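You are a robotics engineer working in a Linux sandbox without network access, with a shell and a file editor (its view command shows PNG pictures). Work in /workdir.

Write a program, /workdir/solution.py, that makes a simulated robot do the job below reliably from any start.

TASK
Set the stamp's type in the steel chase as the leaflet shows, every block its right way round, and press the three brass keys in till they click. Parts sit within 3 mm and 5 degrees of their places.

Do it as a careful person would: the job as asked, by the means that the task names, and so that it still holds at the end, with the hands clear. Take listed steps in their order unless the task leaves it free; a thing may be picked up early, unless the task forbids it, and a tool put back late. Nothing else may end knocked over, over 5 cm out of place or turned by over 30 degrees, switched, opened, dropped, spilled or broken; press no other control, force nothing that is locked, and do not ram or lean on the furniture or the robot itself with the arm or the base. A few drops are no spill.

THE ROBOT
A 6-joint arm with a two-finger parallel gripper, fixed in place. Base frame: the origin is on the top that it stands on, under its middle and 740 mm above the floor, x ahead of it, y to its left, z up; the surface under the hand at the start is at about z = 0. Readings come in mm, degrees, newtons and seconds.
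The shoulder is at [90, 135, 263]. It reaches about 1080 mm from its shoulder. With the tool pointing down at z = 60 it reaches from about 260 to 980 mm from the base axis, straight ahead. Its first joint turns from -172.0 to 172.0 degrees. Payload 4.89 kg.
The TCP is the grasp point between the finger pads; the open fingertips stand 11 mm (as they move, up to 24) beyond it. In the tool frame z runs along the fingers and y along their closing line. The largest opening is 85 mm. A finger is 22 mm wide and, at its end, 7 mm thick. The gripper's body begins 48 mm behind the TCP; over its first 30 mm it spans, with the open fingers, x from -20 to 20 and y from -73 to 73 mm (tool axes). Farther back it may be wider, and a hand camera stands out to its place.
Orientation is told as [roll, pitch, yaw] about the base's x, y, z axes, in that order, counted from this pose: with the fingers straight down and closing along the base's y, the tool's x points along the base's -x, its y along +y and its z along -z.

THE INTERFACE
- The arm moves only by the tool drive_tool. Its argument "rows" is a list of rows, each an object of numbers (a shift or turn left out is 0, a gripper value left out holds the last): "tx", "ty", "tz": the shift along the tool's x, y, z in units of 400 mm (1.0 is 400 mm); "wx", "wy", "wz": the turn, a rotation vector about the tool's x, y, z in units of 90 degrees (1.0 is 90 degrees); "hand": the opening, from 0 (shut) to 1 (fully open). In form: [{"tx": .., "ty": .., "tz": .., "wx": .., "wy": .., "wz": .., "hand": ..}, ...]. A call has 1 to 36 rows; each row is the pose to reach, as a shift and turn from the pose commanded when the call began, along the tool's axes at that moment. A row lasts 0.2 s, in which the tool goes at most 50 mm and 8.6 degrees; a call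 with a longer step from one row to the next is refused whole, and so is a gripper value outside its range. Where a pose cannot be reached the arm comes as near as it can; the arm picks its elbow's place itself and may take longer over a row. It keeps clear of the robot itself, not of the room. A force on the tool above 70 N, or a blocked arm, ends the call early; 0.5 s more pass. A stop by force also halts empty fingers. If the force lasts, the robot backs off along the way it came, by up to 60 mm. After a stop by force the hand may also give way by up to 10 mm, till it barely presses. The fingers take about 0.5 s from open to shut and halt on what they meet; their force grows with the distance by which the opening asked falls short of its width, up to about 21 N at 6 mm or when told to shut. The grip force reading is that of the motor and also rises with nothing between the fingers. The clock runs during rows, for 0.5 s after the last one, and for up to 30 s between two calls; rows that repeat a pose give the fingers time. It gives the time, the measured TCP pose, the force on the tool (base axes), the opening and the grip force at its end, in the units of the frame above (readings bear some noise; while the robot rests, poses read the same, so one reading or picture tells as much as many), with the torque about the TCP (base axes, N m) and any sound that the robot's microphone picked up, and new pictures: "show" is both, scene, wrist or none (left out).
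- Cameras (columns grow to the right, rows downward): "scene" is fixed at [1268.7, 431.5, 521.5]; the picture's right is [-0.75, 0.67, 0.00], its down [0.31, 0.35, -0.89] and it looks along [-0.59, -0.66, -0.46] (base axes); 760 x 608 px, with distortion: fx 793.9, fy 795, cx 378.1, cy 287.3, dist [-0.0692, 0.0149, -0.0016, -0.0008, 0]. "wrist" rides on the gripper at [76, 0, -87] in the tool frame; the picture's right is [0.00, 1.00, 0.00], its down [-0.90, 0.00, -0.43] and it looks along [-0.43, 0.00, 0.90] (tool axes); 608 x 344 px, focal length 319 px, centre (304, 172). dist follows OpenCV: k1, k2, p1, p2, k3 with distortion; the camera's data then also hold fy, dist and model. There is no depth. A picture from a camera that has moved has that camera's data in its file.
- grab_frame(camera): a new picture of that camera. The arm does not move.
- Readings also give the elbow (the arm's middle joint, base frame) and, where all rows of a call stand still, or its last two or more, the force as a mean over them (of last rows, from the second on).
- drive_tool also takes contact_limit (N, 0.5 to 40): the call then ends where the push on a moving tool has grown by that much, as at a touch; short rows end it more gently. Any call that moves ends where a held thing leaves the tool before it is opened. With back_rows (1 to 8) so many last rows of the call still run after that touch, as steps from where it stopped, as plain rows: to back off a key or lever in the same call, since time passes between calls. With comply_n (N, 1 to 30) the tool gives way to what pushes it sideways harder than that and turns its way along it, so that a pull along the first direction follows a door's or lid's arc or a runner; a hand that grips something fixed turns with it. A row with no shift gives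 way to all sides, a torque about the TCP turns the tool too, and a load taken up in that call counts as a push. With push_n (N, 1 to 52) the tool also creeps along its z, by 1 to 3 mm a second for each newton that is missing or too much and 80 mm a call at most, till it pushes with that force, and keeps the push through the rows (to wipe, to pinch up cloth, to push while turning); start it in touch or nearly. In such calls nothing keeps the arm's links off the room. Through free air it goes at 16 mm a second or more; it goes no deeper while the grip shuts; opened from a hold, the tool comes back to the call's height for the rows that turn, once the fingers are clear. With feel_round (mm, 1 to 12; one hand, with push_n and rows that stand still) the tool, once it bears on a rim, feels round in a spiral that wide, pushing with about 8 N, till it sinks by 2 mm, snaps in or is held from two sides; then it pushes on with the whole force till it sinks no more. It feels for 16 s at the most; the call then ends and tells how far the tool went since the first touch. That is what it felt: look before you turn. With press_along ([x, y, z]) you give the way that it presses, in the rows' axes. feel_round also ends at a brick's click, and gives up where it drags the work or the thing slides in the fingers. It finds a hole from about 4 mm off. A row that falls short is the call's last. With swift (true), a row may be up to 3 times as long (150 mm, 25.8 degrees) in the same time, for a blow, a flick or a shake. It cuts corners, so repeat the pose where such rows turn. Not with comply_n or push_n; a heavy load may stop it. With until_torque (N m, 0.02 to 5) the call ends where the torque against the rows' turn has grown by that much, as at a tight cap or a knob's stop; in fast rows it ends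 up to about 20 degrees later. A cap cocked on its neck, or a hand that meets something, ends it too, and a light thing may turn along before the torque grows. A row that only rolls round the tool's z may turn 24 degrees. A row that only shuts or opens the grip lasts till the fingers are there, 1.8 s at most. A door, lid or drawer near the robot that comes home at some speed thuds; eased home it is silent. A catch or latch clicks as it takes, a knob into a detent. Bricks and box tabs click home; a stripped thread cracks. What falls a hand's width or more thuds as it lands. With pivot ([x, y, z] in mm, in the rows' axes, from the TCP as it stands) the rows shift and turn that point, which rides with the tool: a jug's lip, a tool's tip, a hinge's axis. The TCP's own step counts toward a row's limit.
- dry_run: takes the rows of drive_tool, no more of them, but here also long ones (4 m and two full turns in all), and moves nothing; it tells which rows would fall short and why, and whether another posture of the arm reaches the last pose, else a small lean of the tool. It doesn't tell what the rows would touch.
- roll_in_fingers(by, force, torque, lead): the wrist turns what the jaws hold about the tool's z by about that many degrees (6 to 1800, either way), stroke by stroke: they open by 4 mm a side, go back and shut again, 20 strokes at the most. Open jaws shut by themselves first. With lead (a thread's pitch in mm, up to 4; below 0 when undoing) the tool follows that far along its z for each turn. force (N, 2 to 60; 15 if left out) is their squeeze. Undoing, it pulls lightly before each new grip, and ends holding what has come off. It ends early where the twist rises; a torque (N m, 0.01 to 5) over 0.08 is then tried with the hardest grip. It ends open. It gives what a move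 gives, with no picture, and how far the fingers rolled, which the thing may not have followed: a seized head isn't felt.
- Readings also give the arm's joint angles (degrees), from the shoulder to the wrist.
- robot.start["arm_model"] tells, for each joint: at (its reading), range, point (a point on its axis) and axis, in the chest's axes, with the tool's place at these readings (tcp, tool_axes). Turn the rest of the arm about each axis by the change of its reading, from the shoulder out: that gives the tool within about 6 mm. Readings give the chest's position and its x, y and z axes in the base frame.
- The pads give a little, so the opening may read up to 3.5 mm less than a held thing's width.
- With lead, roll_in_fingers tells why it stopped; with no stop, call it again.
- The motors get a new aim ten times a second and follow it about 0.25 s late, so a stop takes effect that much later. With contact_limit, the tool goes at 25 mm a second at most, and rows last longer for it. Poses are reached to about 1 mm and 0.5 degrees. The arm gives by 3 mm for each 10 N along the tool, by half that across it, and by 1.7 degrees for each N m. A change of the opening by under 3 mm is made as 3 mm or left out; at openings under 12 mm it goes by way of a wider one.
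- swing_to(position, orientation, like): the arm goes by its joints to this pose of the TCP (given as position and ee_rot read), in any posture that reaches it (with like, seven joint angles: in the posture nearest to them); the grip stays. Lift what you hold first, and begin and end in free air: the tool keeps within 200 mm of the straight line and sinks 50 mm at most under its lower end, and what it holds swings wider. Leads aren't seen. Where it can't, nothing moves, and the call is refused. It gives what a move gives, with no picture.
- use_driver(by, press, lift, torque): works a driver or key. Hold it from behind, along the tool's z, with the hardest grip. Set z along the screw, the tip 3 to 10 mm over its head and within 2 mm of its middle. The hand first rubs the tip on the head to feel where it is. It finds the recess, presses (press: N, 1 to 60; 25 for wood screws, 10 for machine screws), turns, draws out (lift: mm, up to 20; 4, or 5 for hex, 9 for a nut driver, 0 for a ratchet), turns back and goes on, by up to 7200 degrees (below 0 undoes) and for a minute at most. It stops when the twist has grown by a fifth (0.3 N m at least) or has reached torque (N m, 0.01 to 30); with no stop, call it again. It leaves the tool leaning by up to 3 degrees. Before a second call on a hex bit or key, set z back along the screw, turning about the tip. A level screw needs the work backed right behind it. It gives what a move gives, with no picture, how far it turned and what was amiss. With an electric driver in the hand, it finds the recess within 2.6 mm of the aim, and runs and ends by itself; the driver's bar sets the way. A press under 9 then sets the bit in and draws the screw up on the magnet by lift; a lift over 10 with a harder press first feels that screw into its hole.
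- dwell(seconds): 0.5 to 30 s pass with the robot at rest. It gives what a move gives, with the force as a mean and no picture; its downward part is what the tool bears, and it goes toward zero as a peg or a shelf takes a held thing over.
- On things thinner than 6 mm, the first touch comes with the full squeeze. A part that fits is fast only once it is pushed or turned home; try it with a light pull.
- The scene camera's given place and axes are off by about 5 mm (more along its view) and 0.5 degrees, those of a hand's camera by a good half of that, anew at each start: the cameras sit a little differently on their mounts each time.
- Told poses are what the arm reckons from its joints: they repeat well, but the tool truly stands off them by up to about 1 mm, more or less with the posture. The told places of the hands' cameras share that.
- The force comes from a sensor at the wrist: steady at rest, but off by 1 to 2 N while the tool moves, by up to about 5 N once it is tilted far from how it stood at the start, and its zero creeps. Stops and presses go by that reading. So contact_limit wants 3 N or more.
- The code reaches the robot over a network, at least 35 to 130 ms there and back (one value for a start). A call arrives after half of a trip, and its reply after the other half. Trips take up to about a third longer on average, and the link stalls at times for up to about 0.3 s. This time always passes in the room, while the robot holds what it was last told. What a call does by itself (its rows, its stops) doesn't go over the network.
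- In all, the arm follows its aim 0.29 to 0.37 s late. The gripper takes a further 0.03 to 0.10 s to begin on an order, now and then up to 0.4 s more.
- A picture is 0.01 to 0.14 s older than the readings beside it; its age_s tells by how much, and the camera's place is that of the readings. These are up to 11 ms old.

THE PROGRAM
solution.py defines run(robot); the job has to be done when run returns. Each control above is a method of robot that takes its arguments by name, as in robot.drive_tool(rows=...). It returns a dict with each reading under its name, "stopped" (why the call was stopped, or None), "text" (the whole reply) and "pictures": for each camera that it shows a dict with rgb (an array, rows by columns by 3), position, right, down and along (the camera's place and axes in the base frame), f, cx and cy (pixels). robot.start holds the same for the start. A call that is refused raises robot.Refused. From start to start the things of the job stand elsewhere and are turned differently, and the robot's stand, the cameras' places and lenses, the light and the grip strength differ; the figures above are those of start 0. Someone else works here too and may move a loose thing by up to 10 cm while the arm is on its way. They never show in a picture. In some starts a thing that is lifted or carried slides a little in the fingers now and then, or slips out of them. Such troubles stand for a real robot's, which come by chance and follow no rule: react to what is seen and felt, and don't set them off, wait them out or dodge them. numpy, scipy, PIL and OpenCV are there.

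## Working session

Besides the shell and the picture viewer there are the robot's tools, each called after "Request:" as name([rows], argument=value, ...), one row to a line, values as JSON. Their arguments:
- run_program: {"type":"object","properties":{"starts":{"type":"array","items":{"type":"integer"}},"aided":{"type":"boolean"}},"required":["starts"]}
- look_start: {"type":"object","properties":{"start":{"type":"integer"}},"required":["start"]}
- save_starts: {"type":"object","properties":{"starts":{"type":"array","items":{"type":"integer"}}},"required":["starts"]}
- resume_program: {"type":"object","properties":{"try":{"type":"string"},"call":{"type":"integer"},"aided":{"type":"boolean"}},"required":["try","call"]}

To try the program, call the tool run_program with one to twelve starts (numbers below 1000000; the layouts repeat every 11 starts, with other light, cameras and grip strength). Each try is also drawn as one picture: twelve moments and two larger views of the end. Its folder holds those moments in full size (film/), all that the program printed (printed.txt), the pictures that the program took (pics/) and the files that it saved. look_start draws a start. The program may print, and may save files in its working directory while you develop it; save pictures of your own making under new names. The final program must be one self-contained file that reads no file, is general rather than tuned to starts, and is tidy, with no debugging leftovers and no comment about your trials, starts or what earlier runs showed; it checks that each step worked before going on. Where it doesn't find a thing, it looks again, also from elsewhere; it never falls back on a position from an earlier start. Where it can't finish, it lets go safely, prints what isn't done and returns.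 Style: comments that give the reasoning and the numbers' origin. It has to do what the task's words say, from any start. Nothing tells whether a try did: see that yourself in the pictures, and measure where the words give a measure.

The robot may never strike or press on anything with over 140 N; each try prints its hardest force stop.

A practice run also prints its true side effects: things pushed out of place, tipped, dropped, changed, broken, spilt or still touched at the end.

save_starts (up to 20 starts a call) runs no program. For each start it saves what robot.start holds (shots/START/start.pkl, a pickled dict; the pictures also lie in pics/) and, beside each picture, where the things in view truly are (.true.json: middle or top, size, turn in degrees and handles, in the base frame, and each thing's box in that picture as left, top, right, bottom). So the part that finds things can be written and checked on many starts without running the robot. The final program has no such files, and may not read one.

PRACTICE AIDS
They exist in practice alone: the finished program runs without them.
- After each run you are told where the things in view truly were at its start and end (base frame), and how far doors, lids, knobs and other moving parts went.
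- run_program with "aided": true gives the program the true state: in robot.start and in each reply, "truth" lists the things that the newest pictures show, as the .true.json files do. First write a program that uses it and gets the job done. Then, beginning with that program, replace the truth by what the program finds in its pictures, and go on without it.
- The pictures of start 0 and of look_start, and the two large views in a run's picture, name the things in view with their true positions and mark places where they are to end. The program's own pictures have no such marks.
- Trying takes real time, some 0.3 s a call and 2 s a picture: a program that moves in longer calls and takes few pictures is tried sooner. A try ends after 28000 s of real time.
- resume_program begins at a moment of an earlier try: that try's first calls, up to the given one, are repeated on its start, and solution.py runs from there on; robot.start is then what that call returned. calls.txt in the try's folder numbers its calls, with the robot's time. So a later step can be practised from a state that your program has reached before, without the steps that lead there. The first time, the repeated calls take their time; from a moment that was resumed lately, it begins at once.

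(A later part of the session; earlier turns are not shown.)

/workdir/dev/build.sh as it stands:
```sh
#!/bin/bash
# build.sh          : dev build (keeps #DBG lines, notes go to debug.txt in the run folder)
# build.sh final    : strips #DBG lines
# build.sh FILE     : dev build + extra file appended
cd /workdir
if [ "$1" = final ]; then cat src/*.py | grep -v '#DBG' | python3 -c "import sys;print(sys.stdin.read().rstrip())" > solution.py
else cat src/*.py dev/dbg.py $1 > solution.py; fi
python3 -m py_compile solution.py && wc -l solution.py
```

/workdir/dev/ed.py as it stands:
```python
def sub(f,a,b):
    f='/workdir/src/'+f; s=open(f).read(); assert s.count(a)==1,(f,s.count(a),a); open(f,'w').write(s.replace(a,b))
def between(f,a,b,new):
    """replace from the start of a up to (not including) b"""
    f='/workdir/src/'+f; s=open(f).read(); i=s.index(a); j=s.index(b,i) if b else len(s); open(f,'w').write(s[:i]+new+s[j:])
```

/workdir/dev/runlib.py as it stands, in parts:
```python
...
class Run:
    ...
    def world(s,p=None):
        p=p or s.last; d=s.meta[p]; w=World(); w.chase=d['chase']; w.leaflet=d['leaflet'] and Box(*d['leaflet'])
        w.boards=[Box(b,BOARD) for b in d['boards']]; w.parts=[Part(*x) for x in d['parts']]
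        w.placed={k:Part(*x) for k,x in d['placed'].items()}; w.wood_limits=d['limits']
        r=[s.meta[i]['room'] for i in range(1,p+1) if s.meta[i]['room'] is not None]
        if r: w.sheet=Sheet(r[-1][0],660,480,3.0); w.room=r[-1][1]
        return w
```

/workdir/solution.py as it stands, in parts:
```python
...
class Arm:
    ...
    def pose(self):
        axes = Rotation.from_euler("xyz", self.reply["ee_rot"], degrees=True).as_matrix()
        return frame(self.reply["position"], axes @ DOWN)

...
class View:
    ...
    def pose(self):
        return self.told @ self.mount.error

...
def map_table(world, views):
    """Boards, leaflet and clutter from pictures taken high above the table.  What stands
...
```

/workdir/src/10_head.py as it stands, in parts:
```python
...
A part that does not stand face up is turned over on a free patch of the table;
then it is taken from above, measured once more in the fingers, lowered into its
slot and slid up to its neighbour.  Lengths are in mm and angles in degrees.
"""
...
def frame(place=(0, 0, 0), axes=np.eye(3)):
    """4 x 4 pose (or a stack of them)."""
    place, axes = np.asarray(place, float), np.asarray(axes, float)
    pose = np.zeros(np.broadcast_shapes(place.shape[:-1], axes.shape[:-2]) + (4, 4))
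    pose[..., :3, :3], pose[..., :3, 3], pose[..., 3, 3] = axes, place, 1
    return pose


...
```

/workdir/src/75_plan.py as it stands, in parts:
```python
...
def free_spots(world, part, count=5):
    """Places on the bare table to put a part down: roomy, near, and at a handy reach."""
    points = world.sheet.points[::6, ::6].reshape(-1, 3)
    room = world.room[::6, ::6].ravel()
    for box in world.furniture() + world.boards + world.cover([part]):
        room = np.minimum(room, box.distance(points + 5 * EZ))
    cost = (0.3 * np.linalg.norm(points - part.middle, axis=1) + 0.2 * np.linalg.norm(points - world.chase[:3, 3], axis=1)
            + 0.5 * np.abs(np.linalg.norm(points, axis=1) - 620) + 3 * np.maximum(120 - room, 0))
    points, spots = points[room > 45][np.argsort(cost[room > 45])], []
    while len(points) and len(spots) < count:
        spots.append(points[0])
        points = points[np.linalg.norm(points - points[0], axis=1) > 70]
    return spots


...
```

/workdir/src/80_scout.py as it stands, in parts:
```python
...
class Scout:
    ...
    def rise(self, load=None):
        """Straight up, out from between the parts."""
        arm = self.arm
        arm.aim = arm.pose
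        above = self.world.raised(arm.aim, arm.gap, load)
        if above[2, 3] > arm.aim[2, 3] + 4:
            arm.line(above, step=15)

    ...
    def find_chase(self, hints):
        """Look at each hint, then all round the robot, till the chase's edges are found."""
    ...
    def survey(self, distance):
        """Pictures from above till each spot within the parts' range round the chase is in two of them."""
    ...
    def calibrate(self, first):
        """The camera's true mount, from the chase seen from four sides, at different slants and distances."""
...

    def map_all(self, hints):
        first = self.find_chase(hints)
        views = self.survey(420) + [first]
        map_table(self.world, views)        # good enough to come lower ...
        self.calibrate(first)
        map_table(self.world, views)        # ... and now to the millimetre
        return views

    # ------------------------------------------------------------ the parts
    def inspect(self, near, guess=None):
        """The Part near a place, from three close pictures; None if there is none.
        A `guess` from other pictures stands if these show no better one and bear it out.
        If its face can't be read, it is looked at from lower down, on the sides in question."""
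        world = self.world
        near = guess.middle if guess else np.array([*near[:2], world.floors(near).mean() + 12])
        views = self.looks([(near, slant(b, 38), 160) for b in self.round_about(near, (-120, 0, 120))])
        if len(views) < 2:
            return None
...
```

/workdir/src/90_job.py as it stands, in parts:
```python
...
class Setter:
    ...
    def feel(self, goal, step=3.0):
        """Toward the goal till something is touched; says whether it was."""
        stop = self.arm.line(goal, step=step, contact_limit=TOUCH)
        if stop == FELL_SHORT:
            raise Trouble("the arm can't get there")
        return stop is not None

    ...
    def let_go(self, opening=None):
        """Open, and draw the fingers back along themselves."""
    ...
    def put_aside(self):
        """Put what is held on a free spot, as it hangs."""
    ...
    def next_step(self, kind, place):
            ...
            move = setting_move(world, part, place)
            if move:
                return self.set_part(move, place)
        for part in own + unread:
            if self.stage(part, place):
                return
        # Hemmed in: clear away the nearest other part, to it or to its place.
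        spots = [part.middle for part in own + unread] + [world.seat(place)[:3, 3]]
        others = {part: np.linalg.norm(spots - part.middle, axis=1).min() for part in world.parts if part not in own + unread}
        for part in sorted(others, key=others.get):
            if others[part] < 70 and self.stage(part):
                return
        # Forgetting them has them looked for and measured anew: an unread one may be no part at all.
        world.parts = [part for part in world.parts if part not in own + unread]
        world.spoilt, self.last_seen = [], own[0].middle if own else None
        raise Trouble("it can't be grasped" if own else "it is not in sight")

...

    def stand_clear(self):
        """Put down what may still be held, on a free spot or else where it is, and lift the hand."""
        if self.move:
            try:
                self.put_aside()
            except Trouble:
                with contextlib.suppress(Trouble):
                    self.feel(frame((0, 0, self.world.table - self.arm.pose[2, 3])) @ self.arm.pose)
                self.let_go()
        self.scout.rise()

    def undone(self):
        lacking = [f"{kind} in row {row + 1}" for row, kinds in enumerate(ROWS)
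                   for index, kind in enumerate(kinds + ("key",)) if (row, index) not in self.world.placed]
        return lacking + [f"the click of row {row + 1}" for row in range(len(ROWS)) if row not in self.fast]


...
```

Request:
resume_program(try="025_start2", call=515, aided=true)

```text
start 2: the program ran to its end; ended at 1794 s after 101 calls; force stops 0; side effects: none; picture: runs/026_start2/film.png
truly, at the start (base frame, mm): letter h block middle [486.0, -706.0, 21.0], turned -128.0 degrees; letter a block middle [697.0, -792.0, 12.0], turned -130.0 degrees; letter n block middle [506.0, -812.0, 21.0], turned -49.0 degrees; letter d block middle [551.0, -676.0, 21.0], turned 130.0 degrees; letter m block middle [596.0, -812.0, 21.0], turned -133.0 degrees; letter a block middle [449.0, -768.0, 21.0], turned 29.0 degrees; letter d block middle [596.0, -722.0, 21.0], turned -39.0 degrees; letter e block middle [438.0, -923.0, 12.0], turned -21.0 degrees; star block middle [266.0, -471.0, 21.0], turned 129.0 degrees; moon block middle [234.0, -558.0, 21.0], turned -118.0 degrees; heart block middle [143.0, -377.0, 12.0], turned -33.0 degrees; tree block middle [206.0, -501.0, 21.0], turned 87.0 degrees; brass key middle [392.0, -393.0, 8.0], turned -126.0 degrees; brass key middle [338.0, -376.0, 8.0], turned -89.0 degrees; brass key middle [278.0, -398.0, 17.0], turned -136.0 degrees
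truly, at the end (base frame, mm): letter h block middle [365.0, -600.0, 20.0], turned -45.0 degrees; letter a block middle [414.0, -587.0, 20.0], turned 135.0 degrees; letter n block middle [395.0, -631.0, 20.0], turned -45.0 degrees; letter d block middle [409.0, -644.0, 20.0], turned 135.0 degrees; letter m block middle [397.0, -571.0, 20.0], turned 135.0 degrees; letter a block middle [380.0, -616.0, 20.0], turned 135.0 degrees; letter d block middle [429.0, -602.0, 20.0], turned 135.0 degrees; letter e block middle [441.0, -614.0, 20.0], turned 135.0 degrees; star block middle [428.0, -539.0, 20.0], turned 135.0 degrees; moon block middle [443.0, -553.0, 20.0], turned 135.0 degrees; heart block middle [456.0, -567.0, 20.0], turned 135.0 degrees; tree block middle [471.0, -582.0, 20.0], turned 135.0 degrees; brass key middle [484.0, -596.0, 19.0], turned 135.0 degrees; brass key middle [422.0, -658.0, 19.0], turned 134.0 degrees; brass key middle [453.0, -627.0, 19.0], turned 134.0 degrees; steel chase middle [424.0, -597.0, 10.0], turned 135.0 degrees
['the click of row 1', 'the click of row 2']
```

```bash
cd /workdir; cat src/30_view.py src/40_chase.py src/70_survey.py
```

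```text
# ---------------------------------------------------------------- pictures
# The hand camera in the tool frame, as stated: x right, y down, z along the view.
CAMERA = frame((76, 0, -87), np.array([[0, 1, 0], [-0.9028, 0, -0.43], [-0.43, 0, 0.9028]]).T)


class Mount:
    """How the hand camera truly sits, against the place that is told for it."""

    def __init__(self):
        self.error = np.eye(4)


class View:
    """One picture with its camera.  `mount` and `gap` are given for the hand camera."""

    def __init__(self, picture, mount=None, gap=None):
        self.data, self.mount, self.gap = picture, mount or Mount(), gap
        self.rgb = np.ascontiguousarray(picture["rgb"])
        axes = np.stack([picture["right"], picture["down"], picture["along"]], 1)
        self.told = frame(picture["position"], Rotation.from_matrix(axes).as_matrix())
        self.open = np.ones(self.rgb.shape[:2], np.uint8)
        if gap is not None:
            self.mask_fingers()

    @property
    def pose(self):
        return self.told @ self.mount.error

    @property
    def eye(self):
        return self.pose[:3, 3]

    @property
    def tool(self):
        return self.told @ inverse(CAMERA)

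    def mask_fingers(self):
        """Blank the pads and their links, 3 mm oversize for the mount's error."""
        inner, tip = self.gap / 2 - 2, fingertip(self.gap)
        for side in (-1, 1):
            for spans in (((-14, 14), (inner, inner + 17), (tip - 40, tip + 3)),
                          ((-22, 22), (inner - 6, inner + 38), (tip - 65, tip - 33))):
                outline = self.project(carry(self.tool, grid(*spans) * (1, side, 1)))
                cv2.fillConvexPoly(self.open, cv2.convexHull(outline.astype(np.int32)), 0)

    def project(self, points, pose=None):
        """Pixels of base-frame points; those behind the camera land far outside."""
        pose, c = self.pose if pose is None else pose, self.data
        local = (np.asarray(points, float) - pose[:3, 3]) @ pose[:3, :3]
        depth = np.maximum(local[..., 2], 1e-3)
        x, y = np.clip(local[..., 0] / depth, -2, 2), np.clip(local[..., 1] / depth, -2, 2)
        if c.get("dist") is not None:
            k1, k2, p1, p2, k3 = c["dist"]
            r = x * x + y * y
            gain = 1 + r * (k1 + r * (k2 + r * k3))
            x, y = (x * gain + 2 * p1 * x * y + p2 * (r + 2 * x * x),
                    y * gain + 2 * p2 * x * y + p1 * (r + 2 * y * y))
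        return np.stack([x * c["f"] + c["cx"] - 0.5, y * c.get("fy", c["f"]) + c["cy"] - 0.5], -1)

    def shows(self, pixels):
        """Which pixels lie in the picture and clear of the fingers."""
        return sample(self.open, pixels, cv2.INTER_NEAREST, cv2.BORDER_CONSTANT) > 0

    def outlines(self, boxes):
        """Mask of the pixels that the boxes cover."""
        mask = np.zeros_like(self.open)
        for box in boxes:
            cv2.fillConvexPoly(mask, cv2.convexHull(np.round(self.project(box.corners())).astype(np.int32)), 255)
        return mask

    def colours(self, points):
        """Colours at base-frame points, and whether they are in sight."""
        pixels = self.project(points)
        return sample(self.rgb, pixels).astype(np.float32), self.shows(pixels)

    def contrast(self):
        """Brightness and two colour differences, each relative to the brightness around.
        Steps in them mark edges alike in shade and in glare."""
        rgb = self.rgb.astype(np.float32)
        r, g, b = np.moveaxis(rgb, -1, 0)
        around = cv2.GaussianBlur(rgb.mean(-1), (0, 0), 14) + 12
        return np.stack([(r + g + b) / 3, 0.8 * (r - b), 0.8 * (2 * g - r - b)], -1) / around[..., None]


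def sample(image, pixels, interpolation=cv2.INTER_LINEAR, border=cv2.BORDER_REPLICATE):
    """The image at pixels of any shape (..., 2).  remap wants sides under 32767."""
    flat = pixels.reshape(-1, 2).astype(np.float32)
    block = np.resize(flat, (len(flat) // 1024 + 1, 1024, 2))
    found = cv2.remap(image, block, None, interpolation, borderMode=border)
    return found.reshape((-1,) + image.shape[2:])[:len(flat)].reshape(pixels.shape[:-1] + image.shape[2:])


def warmth(rgb):
    """log(red / blue): about 0 on steel, paper and walls, 0.45 on wood, over 1 on brass."""
    return np.log((rgb[..., 0] + 8) / (rgb[..., 2] + 8))


def yellowness(rgb):
    """Green against red and blue: the table lies 0.1 below the pale wood, brass 0.3 above."""
    return np.log(rgb[..., 1] + 8) - 0.5 * np.log((rgb[..., 0] + 8) * (rgb[..., 2] + 8))


def redness(rgb):
    return np.log((rgb[..., 0] + 8) / (rgb[..., 1] + 8))


def ramp(value, low, high):
    return np.clip((value - low) / (high - low), 0, 1)


def blur(image, sigma):
    return cv2.GaussianBlur(np.asarray(image, np.float32), (0, 0), sigma)


class Sheet:
    """A raster on the xy plane of a pose, to look at that plane from straight above."""

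    def __init__(self, pose, half_x, half_y, cell):
        self.pose, self.cell = pose, cell
        self.half = np.array([round(half_x / cell), round(half_y / cell)])
        x, y = np.meshgrid(*[np.arange(-n, n + 1) * cell for n in self.half])
        self.local = np.stack([x, y, 0 * x], -1)
        self.points = carry(pose, self.local)

    def pixels(self, points):
        return carry(inverse(self.pose), points)[..., :2] / self.cell + self.half

    def stencil(self, polygons, yaw, reach):
        """Averaging kernel for polygons turned by yaw; `reach` is its half size."""
        half = int(reach / self.cell)
        kernel = np.zeros((2 * half + 1, 2 * half + 1), np.uint8)
        for polygon in polygons:
            corners = np.asarray(polygon) @ turn(EZ, yaw)[:2, :2].T / self.cell + half
            cv2.fillPoly(kernel, [np.round(corners * 16).astype(np.int32)], 255, cv2.LINE_AA, 4)
        return kernel.astype(np.float32) / kernel.sum()

    def average(self, image, polygons, yaw, reach):
        return cv2.filter2D(np.asarray(image, np.float32), -1, self.stencil(polygons, yaw, reach),
                            borderType=cv2.BORDER_CONSTANT)

    def best_pose(self, score_at, yaws):
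        """The best score over all cells and yaws, and the pose that has it."""
        best = (-np.inf, None)
        for yaw in yaws:
            _, score, _, (column, row) = cv2.minMaxLoc(np.asarray(score_at(yaw), np.float32))
            if score > best[0]:
                best = (score, self.pose @ flat_frame(*self.local[row, column], yaw))
        return best


def rectangle(x0, x1, y0, y1):
    return np.array([[x0, y0], [x1, y0], [x1, y1], [x0, y1]], float)


# ---------------------------------------------------------------- fitting edges
EDGE_STEP = 0.5     # px between the samples across an edge
FAINT_EDGE = 0.02   # contrast per px at which an edge counts half: twice the wood's grain


def find_edges(contrast, start, end, reach, darker):
    """Look across each stretch start-end (pixels) for the nearest clear step.
    Gives the stretches' normals, the steps' offsets along them, and their strengths.
    Where `darker` is not 0, only a step that darkens that way along the normal counts."""
    along = end - start
    normal = unit(along[:, ::-1] * (1, -1))
    count = int(np.ceil(reach / EDGE_STEP)) + 4
    offsets = np.arange(-count, count + 1) * EDGE_STEP
    spots = start[:, None] + along[:, None] * np.linspace(0.05, 0.95, 7)[:, None]
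    profile = sample(contrast, spots[:, :, None] + normal[:, None, None] * offsets[:, None]).mean(1)
    slope = ndimage.gaussian_filter1d(profile, 1.2, axis=1, order=1, mode="nearest") / EDGE_STEP
    strength = np.linalg.norm(slope, axis=-1) * (slope[..., 0] * darker[:, None] <= 0)
    before, here, after = strength[:, :-2], strength[:, 1:-1], strength[:, 2:]
    near = np.exp(-0.5 * (offsets[1:-1] / (0.7 * reach)) ** 2) * (np.abs(offsets[1:-1]) <= reach + EDGE_STEP)
    merit = (here > before) & (here >= after)
    merit = merit * near * here / (here + 2 * FAINT_EDGE)
    rows, best = np.arange(len(start)), merit.argmax(1)
    before, here, after = before[rows, best], here[rows, best], after[rows, best]
    vertex = 0.5 * (before - after) / np.minimum(before - 2 * here + after, -1e-6)
    return normal, offsets[1:-1][best] + np.clip(vertex, -1, 1) * EDGE_STEP, here * (merit[rows, best] > 0)


def fit_edges(views, edges, place, guess, spread, reaches):
    """Least squares of a model's edges against the pictures.

    edges(x, view) gives the stretches in sight (n, 2, 3) with their weights and polarity;
    place(x, view, points) takes such points to pixels; `spread` is how far each
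    parameter may stray from `guess`.  The search narrows through `reaches` (px).
    Gives the parameters and the share of the edges that the pictures bear out."""
    guess = np.asarray(guess, float)
    x, spread, support = guess.copy(), np.asarray(spread, float), 0.0
    for reach in reaches:
        slopes, misses, weights, total = [], [], [], 1e-9
        for view in views:
            ends, weight, darker = edges(x, view)
            pixels = place(x, view, ends)
            keep = view.shows(pixels).all(1) & (weight > 0)
            if not keep.any():
                continue
            pixels, weight, middles = pixels[keep], weight[keep], ends[keep].mean(1)
            normal, offset, strength = find_edges(view.contrast, pixels[:, 0], pixels[:, 1], reach, darker[keep])
            here = place(x, view, middles)
            slopes.append(np.stack([dot(place(x + 0.01 * e, view, middles) - here, normal) / 0.01
                                    for e in np.eye(len(x))], 1))
            misses.append(offset)
            weights.append(weight * strength ** 2 / (strength ** 2 + FAINT_EDGE ** 2))
            total += weight.sum()
        if not slopes:
            return x, 0.0
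        slopes, misses, weights = map(np.concatenate, (slopes, misses, weights))
        step = np.zeros_like(x)
        for scale in (reach, reach / 2, reach / 3, reach / 3):
            # Cauchy weights shed stray edges; a good one is taken to be right to 0.4 px.
            robust = weights / (1 + ((misses - slopes @ step) / scale) ** 2) / 0.4 ** 2
            step = np.linalg.solve(slopes.T @ (slopes * robust[:, None]) + np.diag(spread ** -2),
                                   slopes.T @ (robust * misses) + (guess - x) / spread ** 2)
        x += step
        support = np.sum(weights * np.exp(-0.5 * ((misses - slopes @ step) / 0.7) ** 2)) / total
    return x, support


def split(start, end, pieces, trim):
    """Stretches (n, 2, 3) along an edge, short of its ends by the share `trim`."""
    cuts = np.linspace(trim, 1 - trim, pieces + 1)[:, None]
    points = np.asarray(start) * (1 - cuts) + np.asarray(end) * cuts
    return np.stack([points[:-1], points[1:]], 1)


# ---------------------------------------------------------------- the chase
def chase_hints(view):
    """Places that may be the chase, best first: a grey patch of its size with wood all round.
    The ring lies well out, as a low camera smears the chase's side over the table."""
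    sheet = Sheet(frame((200, 0, CHASE[2] / 2)), 950, 1100, 6.0)
    rgb, seen = view.colours(sheet.points)
    warm = warmth(rgb)
    wood = np.percentile(warm[seen], 85) if seen.any() else 0.0
    grey = ramp(blur(warm, 0.7), wood - 0.2, wood - 0.38) * seen
    white = ramp(rgb.mean(-1) / np.median(rgb.mean(-1)[seen & (warm > wood - 0.15)]), 1.2, 1.7)
    inside = sheet.average(grey * (1 - 0.6 * white), [rectangle(-50, 50, -50, 50)], 0, 80)
    ring = [sheet.average(np.where(seen, grey, 0.4), [rectangle(115, 150, -55, 55)], yaw, 170)
            for yaw in range(0, 360, 45)]
    ring = np.sort(ring, axis=0)
    score = (inside - 0.5 * ring[-2] - ring.mean(0)) * (np.linalg.norm(sheet.points, axis=-1) < 1050)
    peaks = (score == ndimage.maximum_filter(score, 25)) & (score > 0.1)
    return list(sheet.points[peaks][np.argsort(-score[peaks])][:3])


def spot_chase(view, near):
    """The chase's rough pose from one picture: grey inside its outline, red at its marks."""
    sheet = Sheet(frame((near[0], near[1], CHASE[2])), 260, 260, 2.0)
    rgb, seen = view.colours(sheet.points)
    if seen.mean() < 0.05:
        return None
    wood = np.percentile(warmth(rgb)[seen], 80)
    grey = np.where(seen, ramp(warmth(rgb), wood - 0.18, wood - 0.33), 0.4)
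    red = ramp(redness(rgb), 0.4, 0.7) * seen
    x, y = CHASE[:2] / 2
    ring = [rectangle(-x, x, y + 6, y + 16), rectangle(-x, x, -y - 16, -y - 6),
            rectangle(x + 6, x + 16, -y, y), rectangle(-x - 16, -x - 6, -y, y)]

    def score(yaw):
        return (sheet.average(grey, [rectangle(-x, x, -y, y)], yaw, 110) - sheet.average(grey, ring, yaw, 110)
                + sheet.average(red, [MARK + (0, row) for row in SLOT_Y], yaw, 110))

    _, pose = sheet.best_pose(score, range(0, 360, 6))
    best, pose = sheet.best_pose(score, yaw_of(pose) + np.arange(-4, 5))
    return pose @ frame((0, 0, -CHASE[2])) if best > 0.6 else None


def chase_edges():
    """Stretches on the chase's top: outline, slot rims and marks.  A rim also has the
    normal of the wall under it."""
    outlines = [(rectangle(*np.outer(CHASE[:2], (-0.5, 0.5)).ravel()), 0.06, False)]
    outlines += [(rectangle(*SLOT_X, row - SLOT_WIDTH / 2, row + SLOT_WIDTH / 2), 0.04, True) for row in SLOT_Y]
    outlines += [(MARK + (0, row), 0.2, False) for row in SLOT_Y]
    ends, walls = [], []
    for outline, trim, rim in outlines:
        corners = np.c_[outline, np.full(len(outline), CHASE[2])]
        for a, b in zip(corners, np.roll(corners, -1, 0)):
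            ends.append(split(a, b, max(1, int(np.linalg.norm(b - a) / 11)), trim))
            walls += [np.cross(EZ, unit(b - a)) * rim] * len(ends[-1])
    return np.concatenate(ends), np.array(walls)


CHASE_EDGES, CHASE_WALLS = chase_edges()


def hidden_by(boxes, eye, points):
    """Which points lie behind one of the boxes (grown by 1 mm), seen from the eye."""
    hidden = np.zeros(points.shape[:-1], bool)
    for box in boxes:
        back = inverse(box.pose)
        start, way = carry(back, points), carry(back, eye) - carry(back, points) + 1e-9
        a, b = (-box.size / 2 - 1 - start) / way, (box.size / 2 + 1 - start) / way
        hidden |= np.maximum(np.minimum(a, b).max(-1), 0) < np.minimum(np.maximum(a, b).min(-1), 1)
    return hidden


def fit_chase(views, pose, reaches, cover=(), calibrate=False):
    """Refine the chase's pose, leaving out what the boxes in `cover` hide.  With
    `calibrate`, the camera's mount is solved for too.  Gives pose, mount error, support."""
    error = views[0].mount.error

    def chase_at(x):
        return pose @ flat_frame(*x[:4])

    def error_at(x):
        return error @ nudge(x[4:]) if calibrate else error

    def edges(x, view):
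        middles = CHASE_EDGES.mean(1)
        sight = unit(carry(inverse(chase_at(x)), view.eye) - middles)
        rim = CHASE_WALLS.any(1)
        # Top and floor shine alike, so a rim shows only by the dark wall under it.
        weight = np.where(rim, ramp(dot(sight, CHASE_WALLS), 0.1, 0.25), 1.0)
        weight *= ~hidden_by(cover, view.eye, carry(chase_at(x), CHASE_EDGES)).any(1)
        return CHASE_EDGES, weight, rim * 1.0

    def place(x, view, points):
        return view.project(carry(chase_at(x), points), view.told @ error_at(x))

    spread = [20, 20, 2, 10] + ([4, 4, 7, 0.6, 0.6, 0.6] if calibrate else [])
    x, support = fit_edges(views, edges, place, np.zeros(len(spread)), spread, reaches)
    return chase_at(x), error_at(x), support


# ---------------------------------------------------------------- mapping the table
def outside_distance(mask, cell):
    """Signed distance of each cell from a mask, in mm."""
    return ((ndimage.distance_transform_edt(~mask) - ndimage.distance_transform_edt(mask)) * cell).astype(np.float32)


def mean_of(values, seen):
    return np.sum(values * seen, 0) / np.maximum(seen.sum(0), 1e-6)


def find_boards(sheet, rgb, seen, wood):
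    """The two boards: pale squares of their size, with darker wood round them."""
    pale = mean_of(yellowness(rgb) + 0.12 * np.log(rgb.mean(-1) + 8), seen)
    low, high = np.percentile(pale[wood], (35, 93))
    pale = np.where(wood, ramp(blur(pale, 0.7), 0.7 * low + 0.3 * high, 0.3 * low + 0.7 * high), 0.3)
    half, boards = BOARD[0] / 2, []
    square = [rectangle(-half, half, -half, half)]
    ring = [rectangle(-half, half, half + 2, half + 14) @ turn(EZ, side)[:2, :2] for side in range(0, 360, 90)]

    def score(yaw):
        return sheet.average(pale, square, yaw, 165) - sheet.average(pale, ring, yaw, 165)

    for _ in range(2):
        _, pose = sheet.best_pose(score, range(0, 90, 5))
        best, pose = sheet.best_pose(score, yaw_of(inverse(sheet.pose) @ pose) + np.arange(-3, 4))
        if best > 0.35:
            boards.append(Box(pose @ frame((0, 0, -BOARD[2] / 2)), BOARD))
            pale[boards[-1].covers(sheet.points, 3)] = 0.3
    return boards


def find_leaflet(views, sheet, paper, wood):
    """The leaflet by its foot, a line with paper behind it and wood before it and at its ends.
    It faces the chase.  Its edges then give it to about 2 mm; the Box allows 4, and takes in the stand."""
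    half = LEAFLET[0] / 2
    ends = [rectangle(half + 3, half + 25, 0, 30), rectangle(-half - 25, -half - 3, 0, 30)]

    def score(yaw):
        faces_chase = sheet.local @ turn(EZ, yaw)[:, 1] > CHASE[1] / 2
        return faces_chase * (sheet.average(paper, [rectangle(-half, half, 0, 30)], yaw, 250)
                              + sheet.average(wood, [rectangle(-half, half, -18, 0)], yaw, 250)
                              - 0.3 * sheet.average(paper, ends, yaw, 250))

    _, pose = sheet.best_pose(score, range(-40, 41, 4))
    best, pose = sheet.best_pose(score, yaw_of(inverse(sheet.pose) @ pose) + np.arange(-3, 3.1, 0.5))
    if best < 1.4:
        raise Trouble("the leaflet is not in sight")
    corners = np.insert(rectangle(-half, half, 0, LEAFLET[1]), 1, 0, axis=1)
    edges = np.concatenate([split(a, b, 14, 0.03) for a, b in zip(corners, np.roll(corners, -1, 0))])

    def card(x):
        return pose @ flat_frame(x[0], x[1], LEAFLET_FOOT, x[2]) @ frame(axes=turn(EX, -LEAFLET_LEAN))

    x, _ = fit_edges(views, lambda x, view: (edges, np.ones(len(edges)), np.zeros(len(edges))),
                     lambda x, view, points: view.project(carry(card(x), points)),
                     np.zeros(3), (15, 8, 3), (12, 8, 5, 3, 2))
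    return Box(card(x) @ frame((0, 72, LEAFLET[1] / 2)), (LEAFLET[0] + 8, 152, LEAFLET[1] + 8))


def map_table(world, views):
    """Boards, leaflet and clutter from pictures taken high above the table.  What stands
    up hides different ground in each, so a cell is free if any of them shows wood there."""
    sheet = Sheet(world.chase, 660, 480, 3.0)
    rgb, seen = map(np.array, zip(*[view.colours(sheet.points) for view in views]))
    rgb = np.array([blur(colours, 0.7) for colours in rgb])
    on_chase = world.chase_box.covers(sheet.points, -10)
    near = world.chase_box.covers(sheet.points, 160) & ~on_chase
    grey, brown = np.median(warmth(rgb)[seen & on_chase]), np.median(warmth(rgb)[seen & near])
    world.wood_limits = 0.4 * grey + 0.6 * brown, np.median(redness(rgb)[seen & near]) + 0.3
    wood = np.any(seen & world.wooden(rgb), 0)
    tint = mean_of(yellowness(rgb), seen)
    paper = seen.any(0) & ~wood & (np.abs(tint - np.median(tint[on_chase])) < 0.12)
    world.leaflet = find_leaflet(views, sheet, paper, wood)
    top = Sheet(world.chase @ frame((0, 0, BOARD[2])), 660, 480, 3.0)
    world.boards = find_boards(top, *map(np.array, zip(*[view.colours(top.points) for view in views])), wood)
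    # Chase and leaflet have their own Boxes.  The blur drops glyphs and joins up a printed cloth.
    other = ~wood & ~world.chase_box.covers(sheet.points, 12) & (world.leaflet.distance(sheet.points) > 10)
    core = ndimage.binary_closing(blur(other, 5.0) > 0.4, iterations=8, border_value=1)
    clutter = core | ndimage.binary_dilation(core, iterations=5) & other
    world.sheet, world.room = sheet, outside_distance(clutter, sheet.cell) - 6


def part_hints(world, views):
    """Places where an unknown part may lie, best first: there the pictures show edges
    in more than one direction, while grain, board edges and shadows run in one only."""
    sheet = Sheet(world.chase @ frame((0, 0, 16)), 600, 420, 2.0)
    known = [part.hull() for part in world.all_parts()]
    top = Box(world.chase @ frame((0, 0, CHASE[2])), (CHASE[0] - 6, CHASE[1] - 6, 0))
    total, weights = 0.0, 1e-3
    for view in views:
        pixels = view.project(sheet.points)
        seen = view.shows(pixels) & ~hidden_by(world.furniture(), view.eye, sheet.points)
        patch = sample(view.contrast, pixels)
        gx, gy = [ndimage.gaussian_filter(patch, (0.7, 0.7, 0), order=order) for order in ((0, 1, 0), (1, 0, 0))]
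        xx, xy, yy = dot(gx, gx), dot(gx, gy), dot(gy, gy)
        # Every clear edge counts alike, and one under 0.06 per cell hardly at all.
        gain = (xx + yy) / ((xx + yy) ** 2 + 0.06 ** 4)
        # The chase's own edges are left out, but not those of wood or brass that lies on it.
        rgb = sample(view.rgb, pixels).astype(np.float32)
        stray = world.wooden(rgb) & (sample(view.outlines([top]), pixels) > 0)
        stray = ndimage.binary_dilation(ndimage.binary_opening(stray, iterations=2), iterations=5)
        bare = stray | (sample(view.outlines([world.chase_box]), pixels) == 0)
        gain *= ndimage.binary_erosion(seen & bare & (sample(view.outlines(known), pixels) == 0), iterations=2)
        xx, xy, yy = [blur(term * gain, 4.0) for term in (xx, xy, yy)]
        weight = blur(seen, 5.0) ** 4 * (400 / np.linalg.norm(sheet.points - view.eye, axis=-1)) ** 4
        total = total + weight * ((xx + yy) / 2 - np.hypot((xx - yy) / 2, xy))
        weights = weights + weight
    score = blur(total / weights * ramp(sample(world.room, world.sheet.pixels(sheet.points)), -8, 8), 3.5)
    peaks = (score == ndimage.maximum_filter(score, 17)) & (score > 0.06)
    return list(sheet.points[peaks][np.argsort(-score[peaks])])
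```

```bash
cd /workdir && dev/build.sh final && grep -n "note(\|DBG\|stats\|truth" solution.py; awk 'length>120{print FILENAME": "FNR": "length}' solution.py; python3 -m pyflakes solution.py 2>&1 | head; python3 - <<'EOF'
import ast,re
s=open('/workdir/solution.py').read(); t=ast.parse(s)
names=set()
for n in ast.walk(t):
    if isinstance(n,(ast.FunctionDef,ast.ClassDef)): names.add(n.name)
for n in t.body:
    if isinstance(n,ast.Assign):
        for x in ast.walk(n):
            if isinstance(x,ast.Name) and isinstance(x.ctx,ast.Store): names.add(x.id)
for n in sorted(names):
    if len(re.findall(r'\b'+n+r'\b',s))<2: print('unused',n)
EOF
```

```text
1972 solution.py
solution.py: 1408: 122
solution.py: 1868: 126
python3.13: No module named pyflakes
```

```bash
cd /workdir && sed -n '1408p;1868p' solution.py && python3 - <<'EOF'
exec(open('dev/ed.py').read())
between('80_scout.py','    def map_all(self, hints):','    # ------------------------------------------------------------ the parts','''    def map_all(self, hints):
        """Chase, table and camera mount; gives the pictures from above.  Something may be
        moved while they are taken, so a failure is tried again."""
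        for tries_left in (2, 1, 0):
            try:
                first = self.find_chase(hints)
                views = self.survey(420) + [first]
                map_table(self.world, views)        # good enough to come lower ...
                self.calibrate(first)
                map_table(self.world, views)        # ... and now to the millimetre
                return views
            except Trouble as trouble:
                if not tries_left:
                    raise
                print(f"Looking again: {trouble}.")

''')
between('90_job.py','    def stand_clear(self):','    def undone(self):','''    def stand_clear(self):
        """Put down what may still be held, on a free spot or else where it is, and lift the hand."""
        if self.move:
            with contextlib.suppress(Trouble):
                self.put_aside()
        if self.move:
            with contextlib.suppress(Trouble):
                self.feel(frame((0, 0, self.world.table - self.arm.pose[2, 3])) @ self.arm.pose)
            self.let_go()
        self.scout.rise()

''')
sub('90_job.py','''        others = {part: np.linalg.norm(spots - part.middle, axis=1).min() for part in world.parts if part not in own + unread}
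''','''        others = {part: np.linalg.norm(spots - part.middle, axis=1).min()
                  for part in world.parts if part not in own + unread}
''')
sub('75_plan.py','''    cost = (0.3 * np.linalg.norm(points - part.middle, axis=1) + 0.2 * np.linalg.norm(points - world.chase[:3, 3], axis=1)
''','''    cost = (0.3 * np.linalg.norm(points - part.middle, axis=1)
            + 0.2 * np.linalg.norm(points - world.chase[:3, 3], axis=1)
''')
sub('10_head.py','''then it is taken from above, measured once more in the fingers, lowered into its
slot and slid up to its neighbour.  Lengths are in mm and angles in degrees.''','''then it is taken from above, checked once more in the fingers, lowered into its
slot and slid up to its neighbour.  The keys come last, each pressed till its
click is heard.  Lengths are in mm and angles in degrees.''')
EOF
dev/build.sh && cat dev/stats.py | head -40
```

```text
    cost = (0.3 * np.linalg.norm(points - part.middle, axis=1) + 0.2 * np.linalg.norm(points - world.chase[:3, 3], axis=1)
        others = {part: np.linalg.norm(spots - part.middle, axis=1).min() for part in world.parts if part not in own + unread}
2045 solution.py
import sys,glob,re,numpy as np
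def col(pat,lines):
    out=[]
    for r,l in lines:
        m=re.search(pat,l)
        if m: out.append((float(m.group(1)),r,l))
    return sorted(out)
lines=[(f.split('/')[1],l.strip()) for a in sys.argv[1:] for f in glob.glob('runs/%s*/debug.txt'%a) for l in open(f)]
def show(title,c,n=3,top=False):
    print('==',title,len(c),'median %.2f'%np.median([x[0] for x in c]) if c else '')
    for v,r,l in (c[::-1] if top else c)[:n]: print('    ',r,l[:170])
show('take support',col(r' take \w+ ([\d.]+)',lines),4)
show('chase support',col(r' chase ([\d.]+)',lines))
show('held support',col(r' held ([\d.]+)',lines))
show('sits block',col(r' sits (?!key)\w+ ([\d.]+)',lines))
show('sits key',col(r' sits key ([\d.]+)',lines))
show('press',col(r' press (\d+)',lines),top=True)
show('inspect support',col(r' inspect .*\(([\d.]+) [\d.]+ [-\d.]+\)\)',lines))
show('inspect least',col(r' inspect .*\([\d.]+ ([\d.]+) [-\d.]+\)\)',lines))
show('inspect merit',col(r' inspect .*\([\d.]+ [\d.]+ ([-\d.]+)\)\)',lines))
print('inspect None',sum('] None' in l for r,l in lines))
```

Request:
run_program(starts=[31,32,33,34,35,36])

```text
start 31: the program ran to its end; ended at 1229 s after 452 calls; force stops 0; side effects: none; picture: runs/027_start31/film.png
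truly, at the start (base frame, mm): letter h block middle [720.0, -512.0, 21.0], turned -56.0 degrees; letter a block middle [844.0, -528.0, 21.0], turned 75.0 degrees; letter n block middle [702.0, -601.0, 21.0], turned -49.0 degrees; letter d block middle [747.0, -465.0, 21.0], turned 130.0 degrees; letter m block middle [792.0, -601.0, 21.0], turned -133.0 degrees; letter a block middle [597.0, -502.0, 12.0], turned -161.0 degrees; letter d block middle [792.0, -510.0, 21.0], turned -39.0 degrees; letter e block middle [686.0, -664.0, 8.0], turned 153.0 degrees; star block middle [474.0, -272.0, 21.0], turned 128.0 degrees; moon block middle [469.0, -405.0, 21.0], turned -1.0 degrees; heart block middle [323.0, -144.0, 12.0], turned -136.0 degrees; tree block middle [371.0, -280.0, 21.0], turned -171.0 degrees; brass key middle [584.0, -192.0, 8.0], turned -42.0 degrees; brass key middle [530.0, -143.0, 8.0], turned -24.0 degrees; brass key middle [443.0, -136.0, 11.0], turned 109.0 degrees; stamp leaflet middle [437.0, -586.0, 133.0], turned 131.0 degrees
truly, at the end (base frame, mm): letter h block middle [577.0, -389.0, 20.0], turned -45.0 degrees; letter a block middle [626.0, -375.0, 20.0], turned 135.0 degrees; letter n block middle [607.0, -419.0, 20.0], turned -45.0 degrees; letter d block middle [620.0, -433.0, 20.0], turned 135.0 degrees; letter m block middle [609.0, -359.0, 20.0], turned 135.0 degrees; letter a block middle [592.0, -404.0, 20.0], turned 135.0 degrees; letter d block middle [640.0, -390.0, 20.0], turned 135.0 degrees; letter e block middle [653.0, -403.0, 20.0], turned 135.0 degrees; star block middle [640.0, -327.0, 20.0], turned 135.0 degrees; moon block middle [654.0, -342.0, 20.0], turned 135.0 degrees; heart block middle [668.0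, -356.0, 20.0], turned 135.0 degrees; tree block middle [682.0, -370.0, 20.0], turned 135.0 degrees; brass key middle [696.0, -384.0, 19.0], turned 135.0 degrees; brass key middle [665.0, -415.0, 19.0], turned 135.0 degrees; brass key middle [634.0, -446.0, 19.0], turned 134.0 degrees; steel chase middle [636.0, -385.0, 10.0], turned 135.0 degrees
All type is set and the three keys have clicked.

start 32: the program ran to its end; ended at 1580 s after 548 calls; force stops 0; side effects: none; picture: runs/027_start32/film.png
truly, at the start (base frame, mm): letter h block middle [647.0, -580.0, 21.0], turned 139.0 degrees; letter a block middle [918.0, -600.0, 12.0], turned 129.0 degrees; letter n block middle [671.0, -703.0, 21.0], turned 86.0 degrees; letter d block middle [615.0, -517.0, 12.0], turned 70.0 degrees; letter m block middle [738.0, -671.0, 21.0], turned -133.0 degrees; letter a block middle [548.0, -579.0, 12.0], turned 69.0 degrees; letter d block middle [739.0, -593.0, 21.0], turned -154.0 degrees; letter e block middle [865.0, -672.0, 12.0], turned 39.0 degrees; star block middle [397.0, -300.0, 21.0], turned 132.0 degrees; moon block middle [508.0, -591.0, 12.0], turned 23.0 degrees; heart block middle [239.0, -371.0, 12.0], turned -22.0 degrees; tree block middle [366.0, -469.0, 12.0], turned 34.0 degrees; brass key middle [513.0, -282.0, 17.0], turned 34.0 degrees; brass key middle [440.0, -253.0, 20.0], turned 138.0 degrees; brass key middle [388.0, -235.0, 17.0], turned 86.0 degrees; stamp leaflet middle [357.0, -665.0, 133.0], turned 133.0 degrees
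truly, at the end (base frame, mm): letter h block middle [506.0, -459.0, 20.0], turned 135.0 degrees; letter a block middle [555.0, -446.0, 20.0], turned 135.0 degrees; letter n block middle [536.0, -489.0, 20.0], turned 135.0 degrees; letter d block middle [570.0, -460.0, 20.0], turned 135.0 degrees; letter m block middle [539.0, -429.0, 20.0], turned 135.0 degrees; letter a block middle [521.0, -475.0, 20.0], turned 135.0 degrees; letter d block middle [550.0, -503.0, 20.0], turned 135.0 degrees; letter e block middle [582.0, -473.0, 20.0], turned 135.0 degrees; star block middle [569.0, -398.0, 20.0], turned 135.0 degrees; moon block middle [584.0, -412.0, 20.0], turned 135.0 degrees; heart block middle [597.0, -426.0, 20.0], turned 135.0 degrees; tree block middle [612.0, -441.0, 20.0], turned 135.0 degrees; brass key middle [594.0, -485.0, 19.0], turned 135.0 degrees; brass key middle [563.0, -516.0, 19.0], turned 135.0 degrees; brass key middle [626.0, -454.0, 19.0], turned -44.0 degrees; steel chase middle [565.0, -456.0, 10.0], turned 135.0 degrees
Row 2, D: the part is not where it was put.
Row 3, key: the part slipped out.
All type is set and the three keys have clicked.

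start 33: the program ran to its end; ended at 1022 s after 414 calls; force stops 0; side effects: none; picture: runs/027_start33/film.png
truly, at the start (base frame, mm): letter h block middle [712.0, -232.0, 12.0], turned -32.0 degrees; letter a block middle [1022.0, -77.0, 21.0], turned 26.0 degrees; letter n block middle [950.0, -214.0, 21.0], turned 82.0 degrees; letter d block middle [846.0, -111.0, 21.0], turned -19.0 degrees; letter m block middle [996.0, -153.0, 21.0], turned -88.0 degrees; letter a block middle [868.0, -217.0, 21.0], turned -174.0 degrees; letter d block middle [941.0, -82.0, 21.0], turned 78.0 degrees; letter e block middle [963.0, -349.0, 12.0], turned -40.0 degrees; star block middle [541.0, -137.0, 21.0], turned 175.0 degrees; moon block middle [572.0, -212.0, 21.0], turned -41.0 degrees; heart block middle [336.0, -141.0, 12.0], turned -129.0 degrees; tree block middle [577.0, -269.0, 12.0], turned -90.0 degrees; brass key middle [614.0, -122.0, 17.0], turned -38.0 degrees; brass key middle [518.0, -54.0, 17.0], turned 93.0 degrees; brass key middle [467.0, -96.0, 17.0], turned -27.0 degrees; ornament board middle [541.0, -137.0, 5.0], turned -179.0 degrees
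truly, at the end (base frame, mm): letter h block middle [683.0, -167.0, 20.0], turned 0.0 degrees; letter a block middle [708.0, -123.0, 20.0], turned -180.0 degrees; letter n block middle [725.0, -167.0, 20.0], turned 0.0 degrees; letter d block middle [745.0, -167.0, 20.0], turned -180.0 degrees; letter m block middle [685.0, -123.0, 20.0], turned -180.0 degrees; letter a block middle [704.0, -167.0, 20.0], turned -180.0 degrees; letter d block middle [729.0, -123.0, 20.0], turned -180.0 degrees; letter e block middle [746.0, -123.0, 20.0], turned -180.0 degrees; star block middle [684.0, -79.0, 20.0], turned -180.0 degrees; moon block middle [704.0, -79.0, 20.0], turned -180.0 degrees; heart block middle [724.0, -79.0, 20.0], turned -180.0 degrees; tree block middle [744.0, -79.0, 20.0], turned -180.0 degrees; brass key middle [763.0, -167.0, 19.0], turned -179.0 degrees; brass key middle [763.0, -123.0, 19.0], turned -180.0 degrees; brass key middle [763.0, -79.0, 19.0], turned -180.0 degrees; steel chase middle [722.0, -123.0, 10.0], turned -180.0 degrees
All type is set and the three keys have clicked.

start 34: the program ran to its end; ended at 1495 s after 546 calls; force stops 0; side effects: none; picture: runs/027_start34/film.png
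truly, at the start (base frame, mm): letter h block middle [800.0, -23.0, 12.0], turned -114.0 degrees; letter a block middle [1093.0, -71.0, 12.0], turned 103.0 degrees; letter n block middle [941.0, -103.0, 21.0], turned -174.0 degrees; letter d block middle [868.0, 11.0, 21.0], turned 175.0 degrees; letter m block middle [996.0, -53.0, 21.0], turned -88.0 degrees; letter a block middle [760.0, -158.0, 12.0], turned 162.0 degrees; letter d block middle [932.0, 11.0, 21.0], turned 6.0 degrees; letter e block middle [1076.0, -11.0, 12.0], turned 31.0 degrees; star block middle [512.0, -53.0, 21.0], turned 174.0 degrees; moon block middle [684.0, -146.0, 12.0], turned -151.0 degrees; heart block middle [474.0, -129.0, 21.0], turned -179.0 degrees; tree block middle [532.0, -148.0, 21.0], turned -107.0 degrees; brass key middle [624.0, 53.0, 8.0], turned -123.0 degrees; brass key middle [545.0, 86.0, 8.0], turned -138.0 degrees; brass key middle [429.0, 33.0, 17.0], turned -83.0 degrees; ornament board middle [512.0, -53.0, 5.0], turned -180.0 degrees
truly, at the end (base frame, mm): letter h block middle [682.0, -67.0, 20.0], turned 0.0 degrees; letter a block middle [708.0, -23.0, 20.0], turned 180.0 degrees; letter n block middle [725.0, -67.0, 20.0], turned 180.0 degrees; letter d block middle [744.0, -67.0, 20.0], turned 180.0 degrees; letter m block middle [685.0, -23.0, 20.0], turned 180.0 degrees; letter a block middle [704.0, -67.0, 20.0], turned 180.0 degrees; letter d block middle [729.0, -23.0, 20.0], turned 180.0 degrees; letter e block middle [746.0, -23.0, 20.0], turned 180.0 degrees; star block middle [684.0, 21.0, 20.0], turned 180.0 degrees; moon block middle [704.0, 21.0, 20.0], turned 180.0 degrees; heart block middle [724.0, 21.0, 20.0], turned 180.0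 degrees; tree block middle [744.0, 21.0, 20.0], turned 180.0 degrees; brass key middle [763.0, 21.0, 19.0], turned 0.0 degrees; brass key middle [763.0, -67.0, 19.0], turned 180.0 degrees; brass key middle [763.0, -23.0, 19.0], turned 180.0 degrees; steel chase middle [722.0, -23.0, 10.0], turned 180.0 degrees
Row 1, key: the part slipped out.
Row 1, key: the part slipped out.
Row 1, key: the part slipped out.
All type is set and the three keys have clicked.

start 35: the program ran to its end; ended at 1134 s after 449 calls; force stops 0; side effects: none; picture: runs/027_start35/film.png
truly, at the start (base frame, mm): letter h block middle [486.0, -706.0, 21.0], turned -128.0 degrees; letter a block middle [697.0, -792.0, 12.0], turned -130.0 degrees; letter n block middle [506.0, -812.0, 21.0], turned -49.0 degrees; letter d block middle [551.0, -676.0, 21.0], turned 130.0 degrees; letter m block middle [596.0, -812.0, 21.0], turned -133.0 degrees; letter a block middle [449.0, -768.0, 21.0], turned 29.0 degrees; letter d block middle [596.0, -722.0, 21.0], turned -39.0 degrees; letter e block middle [438.0, -923.0, 12.0], turned -21.0 degrees; star block middle [266.0, -471.0, 21.0], turned 129.0 degrees; moon block middle [234.0, -558.0, 21.0], turned -118.0 degrees; heart block middle [143.0, -377.0, 12.0], turned -33.0 degrees; tree block middle [206.0, -501.0, 21.0], turned 87.0 degrees; brass key middle [392.0, -393.0, 8.0], turned -126.0 degrees; brass key middle [338.0, -376.0, 8.0], turned -89.0 degrees; brass key middle [278.0, -398.0, 17.0], turned -136.0 degrees
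truly, at the end (base frame, mm): letter h block middle [365.0, -601.0, 20.0], turned -45.0 degrees; letter a block middle [414.0, -588.0, 20.0], turned 135.0 degrees; letter n block middle [395.0, -631.0, 20.0], turned -45.0 degrees; letter d block middle [409.0, -645.0, 20.0], turned 135.0 degrees; letter m block middle [397.0, -571.0, 20.0], turned 135.0 degrees; letter a block middle [380.0, -616.0, 20.0], turned 135.0 degrees; letter d block middle [428.0, -602.0, 20.0], turned 135.0 degrees; letter e block middle [441.0, -615.0, 20.0], turned 135.0 degrees; star block middle [428.0, -539.0, 20.0], turned 135.0 degrees; moon block middle [442.0, -554.0, 20.0], turned 135.0 degrees; heart block middle [456.0, -567.0, 20.0], turned 135.0 degrees; tree block middle [471.0, -582.0, 20.0], turned 135.0 degrees; brass key middle [422.0, -658.0, 19.0], turned 135.0 degrees; brass key middle [453.0, -627.0, 19.0], turned 135.0 degrees; brass key middle [484.0, -596.0, 19.0], turned 135.0 degrees; steel chase middle [424.0, -597.0, 10.0], turned 135.0 degrees
Row 3, key: the part slipped out.
All type is set and the three keys have clicked.

start 36: the program ran to its end; ended at 1832 s after 667 calls; force stops 0; side effects: none; picture: runs/027_start36/film.png
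truly, at the start (base frame, mm): letter h block middle [466.0, -702.0, 21.0], turned -3.0 degrees; letter a block middle [665.0, -758.0, 21.0], turned -119.0 degrees; letter n block middle [461.0, -843.0, 12.0], turned -59.0 degrees; letter d block middle [547.0, -668.0, 21.0], turned 131.0 degrees; letter m block middle [595.0, -803.0, 21.0], turned -132.0 degrees; letter a block middle [385.0, -736.0, 11.0], turned 22.0 degrees; letter d block middle [593.0, -712.0, 21.0], turned -38.0 degrees; letter e block middle [560.0, -882.0, 21.0], turned 142.0 degrees; star block middle [250.0, -474.0, 21.0], turned 139.0 degrees; moon block middle [241.0, -630.0, 9.0], turned 38.0 degrees; heart block middle [151.0, -502.0, 21.0], turned -140.0 degrees; tree block middle [184.0, -527.0, 21.0], turned -41.0 degrees; brass key middle [341.0, -395.0, 11.0], turned 47.0 degrees; brass key middle [287.0, -422.0, 20.0], turned 145.0 degrees; brass key middle [264.0, -341.0, 12.0], turned 79.0 degrees; ornament board middle [250.0, -474.0, 5.0], turned 145.0 degrees
truly, at the end (base frame, mm): letter h block middle [364.0, -601.0, 20.0], turned -45.0 degrees; letter a block middle [380.0, -616.0, 20.0], turned 135.0 degrees; letter n block middle [394.0, -631.0, 20.0], turned 135.0 degrees; letter d block middle [408.0, -644.0, 20.0], turned 135.0 degrees; letter m block middle [397.0, -571.0, 20.0], turned 135.0 degrees; letter a block middle [413.0, -588.0, 20.0], turned 135.0 degrees; letter d block middle [428.0, -602.0, 20.0], turned 135.0 degrees; letter e block middle [441.0, -614.0, 20.0], turned 135.0 degrees; star block middle [428.0, -539.0, 20.0], turned 135.0 degrees; moon block middle [442.0, -554.0, 20.0], turned 135.0 degrees; heart block middle [456.0, -567.0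, 20.0], turned 135.0 degrees; tree block middle [470.0, -582.0, 20.0], turned 135.0 degrees; brass key middle [421.0, -658.0, 19.0], turned 135.0 degrees; brass key middle [453.0, -627.0, 19.0], turned 135.0 degrees; brass key middle [484.0, -596.0, 19.0], turned 135.0 degrees; steel chase middle [423.0, -597.0, 10.0], turned 135.0 degrees
Row 1, A: the part slipped out.
Row 2, A: the part slipped out.
Row 2, A: the part slipped out.
Row 2, A: the part slipped out.
Row 2, E: the part has slid in the fingers.
All type is set and the three keys have clicked.
```

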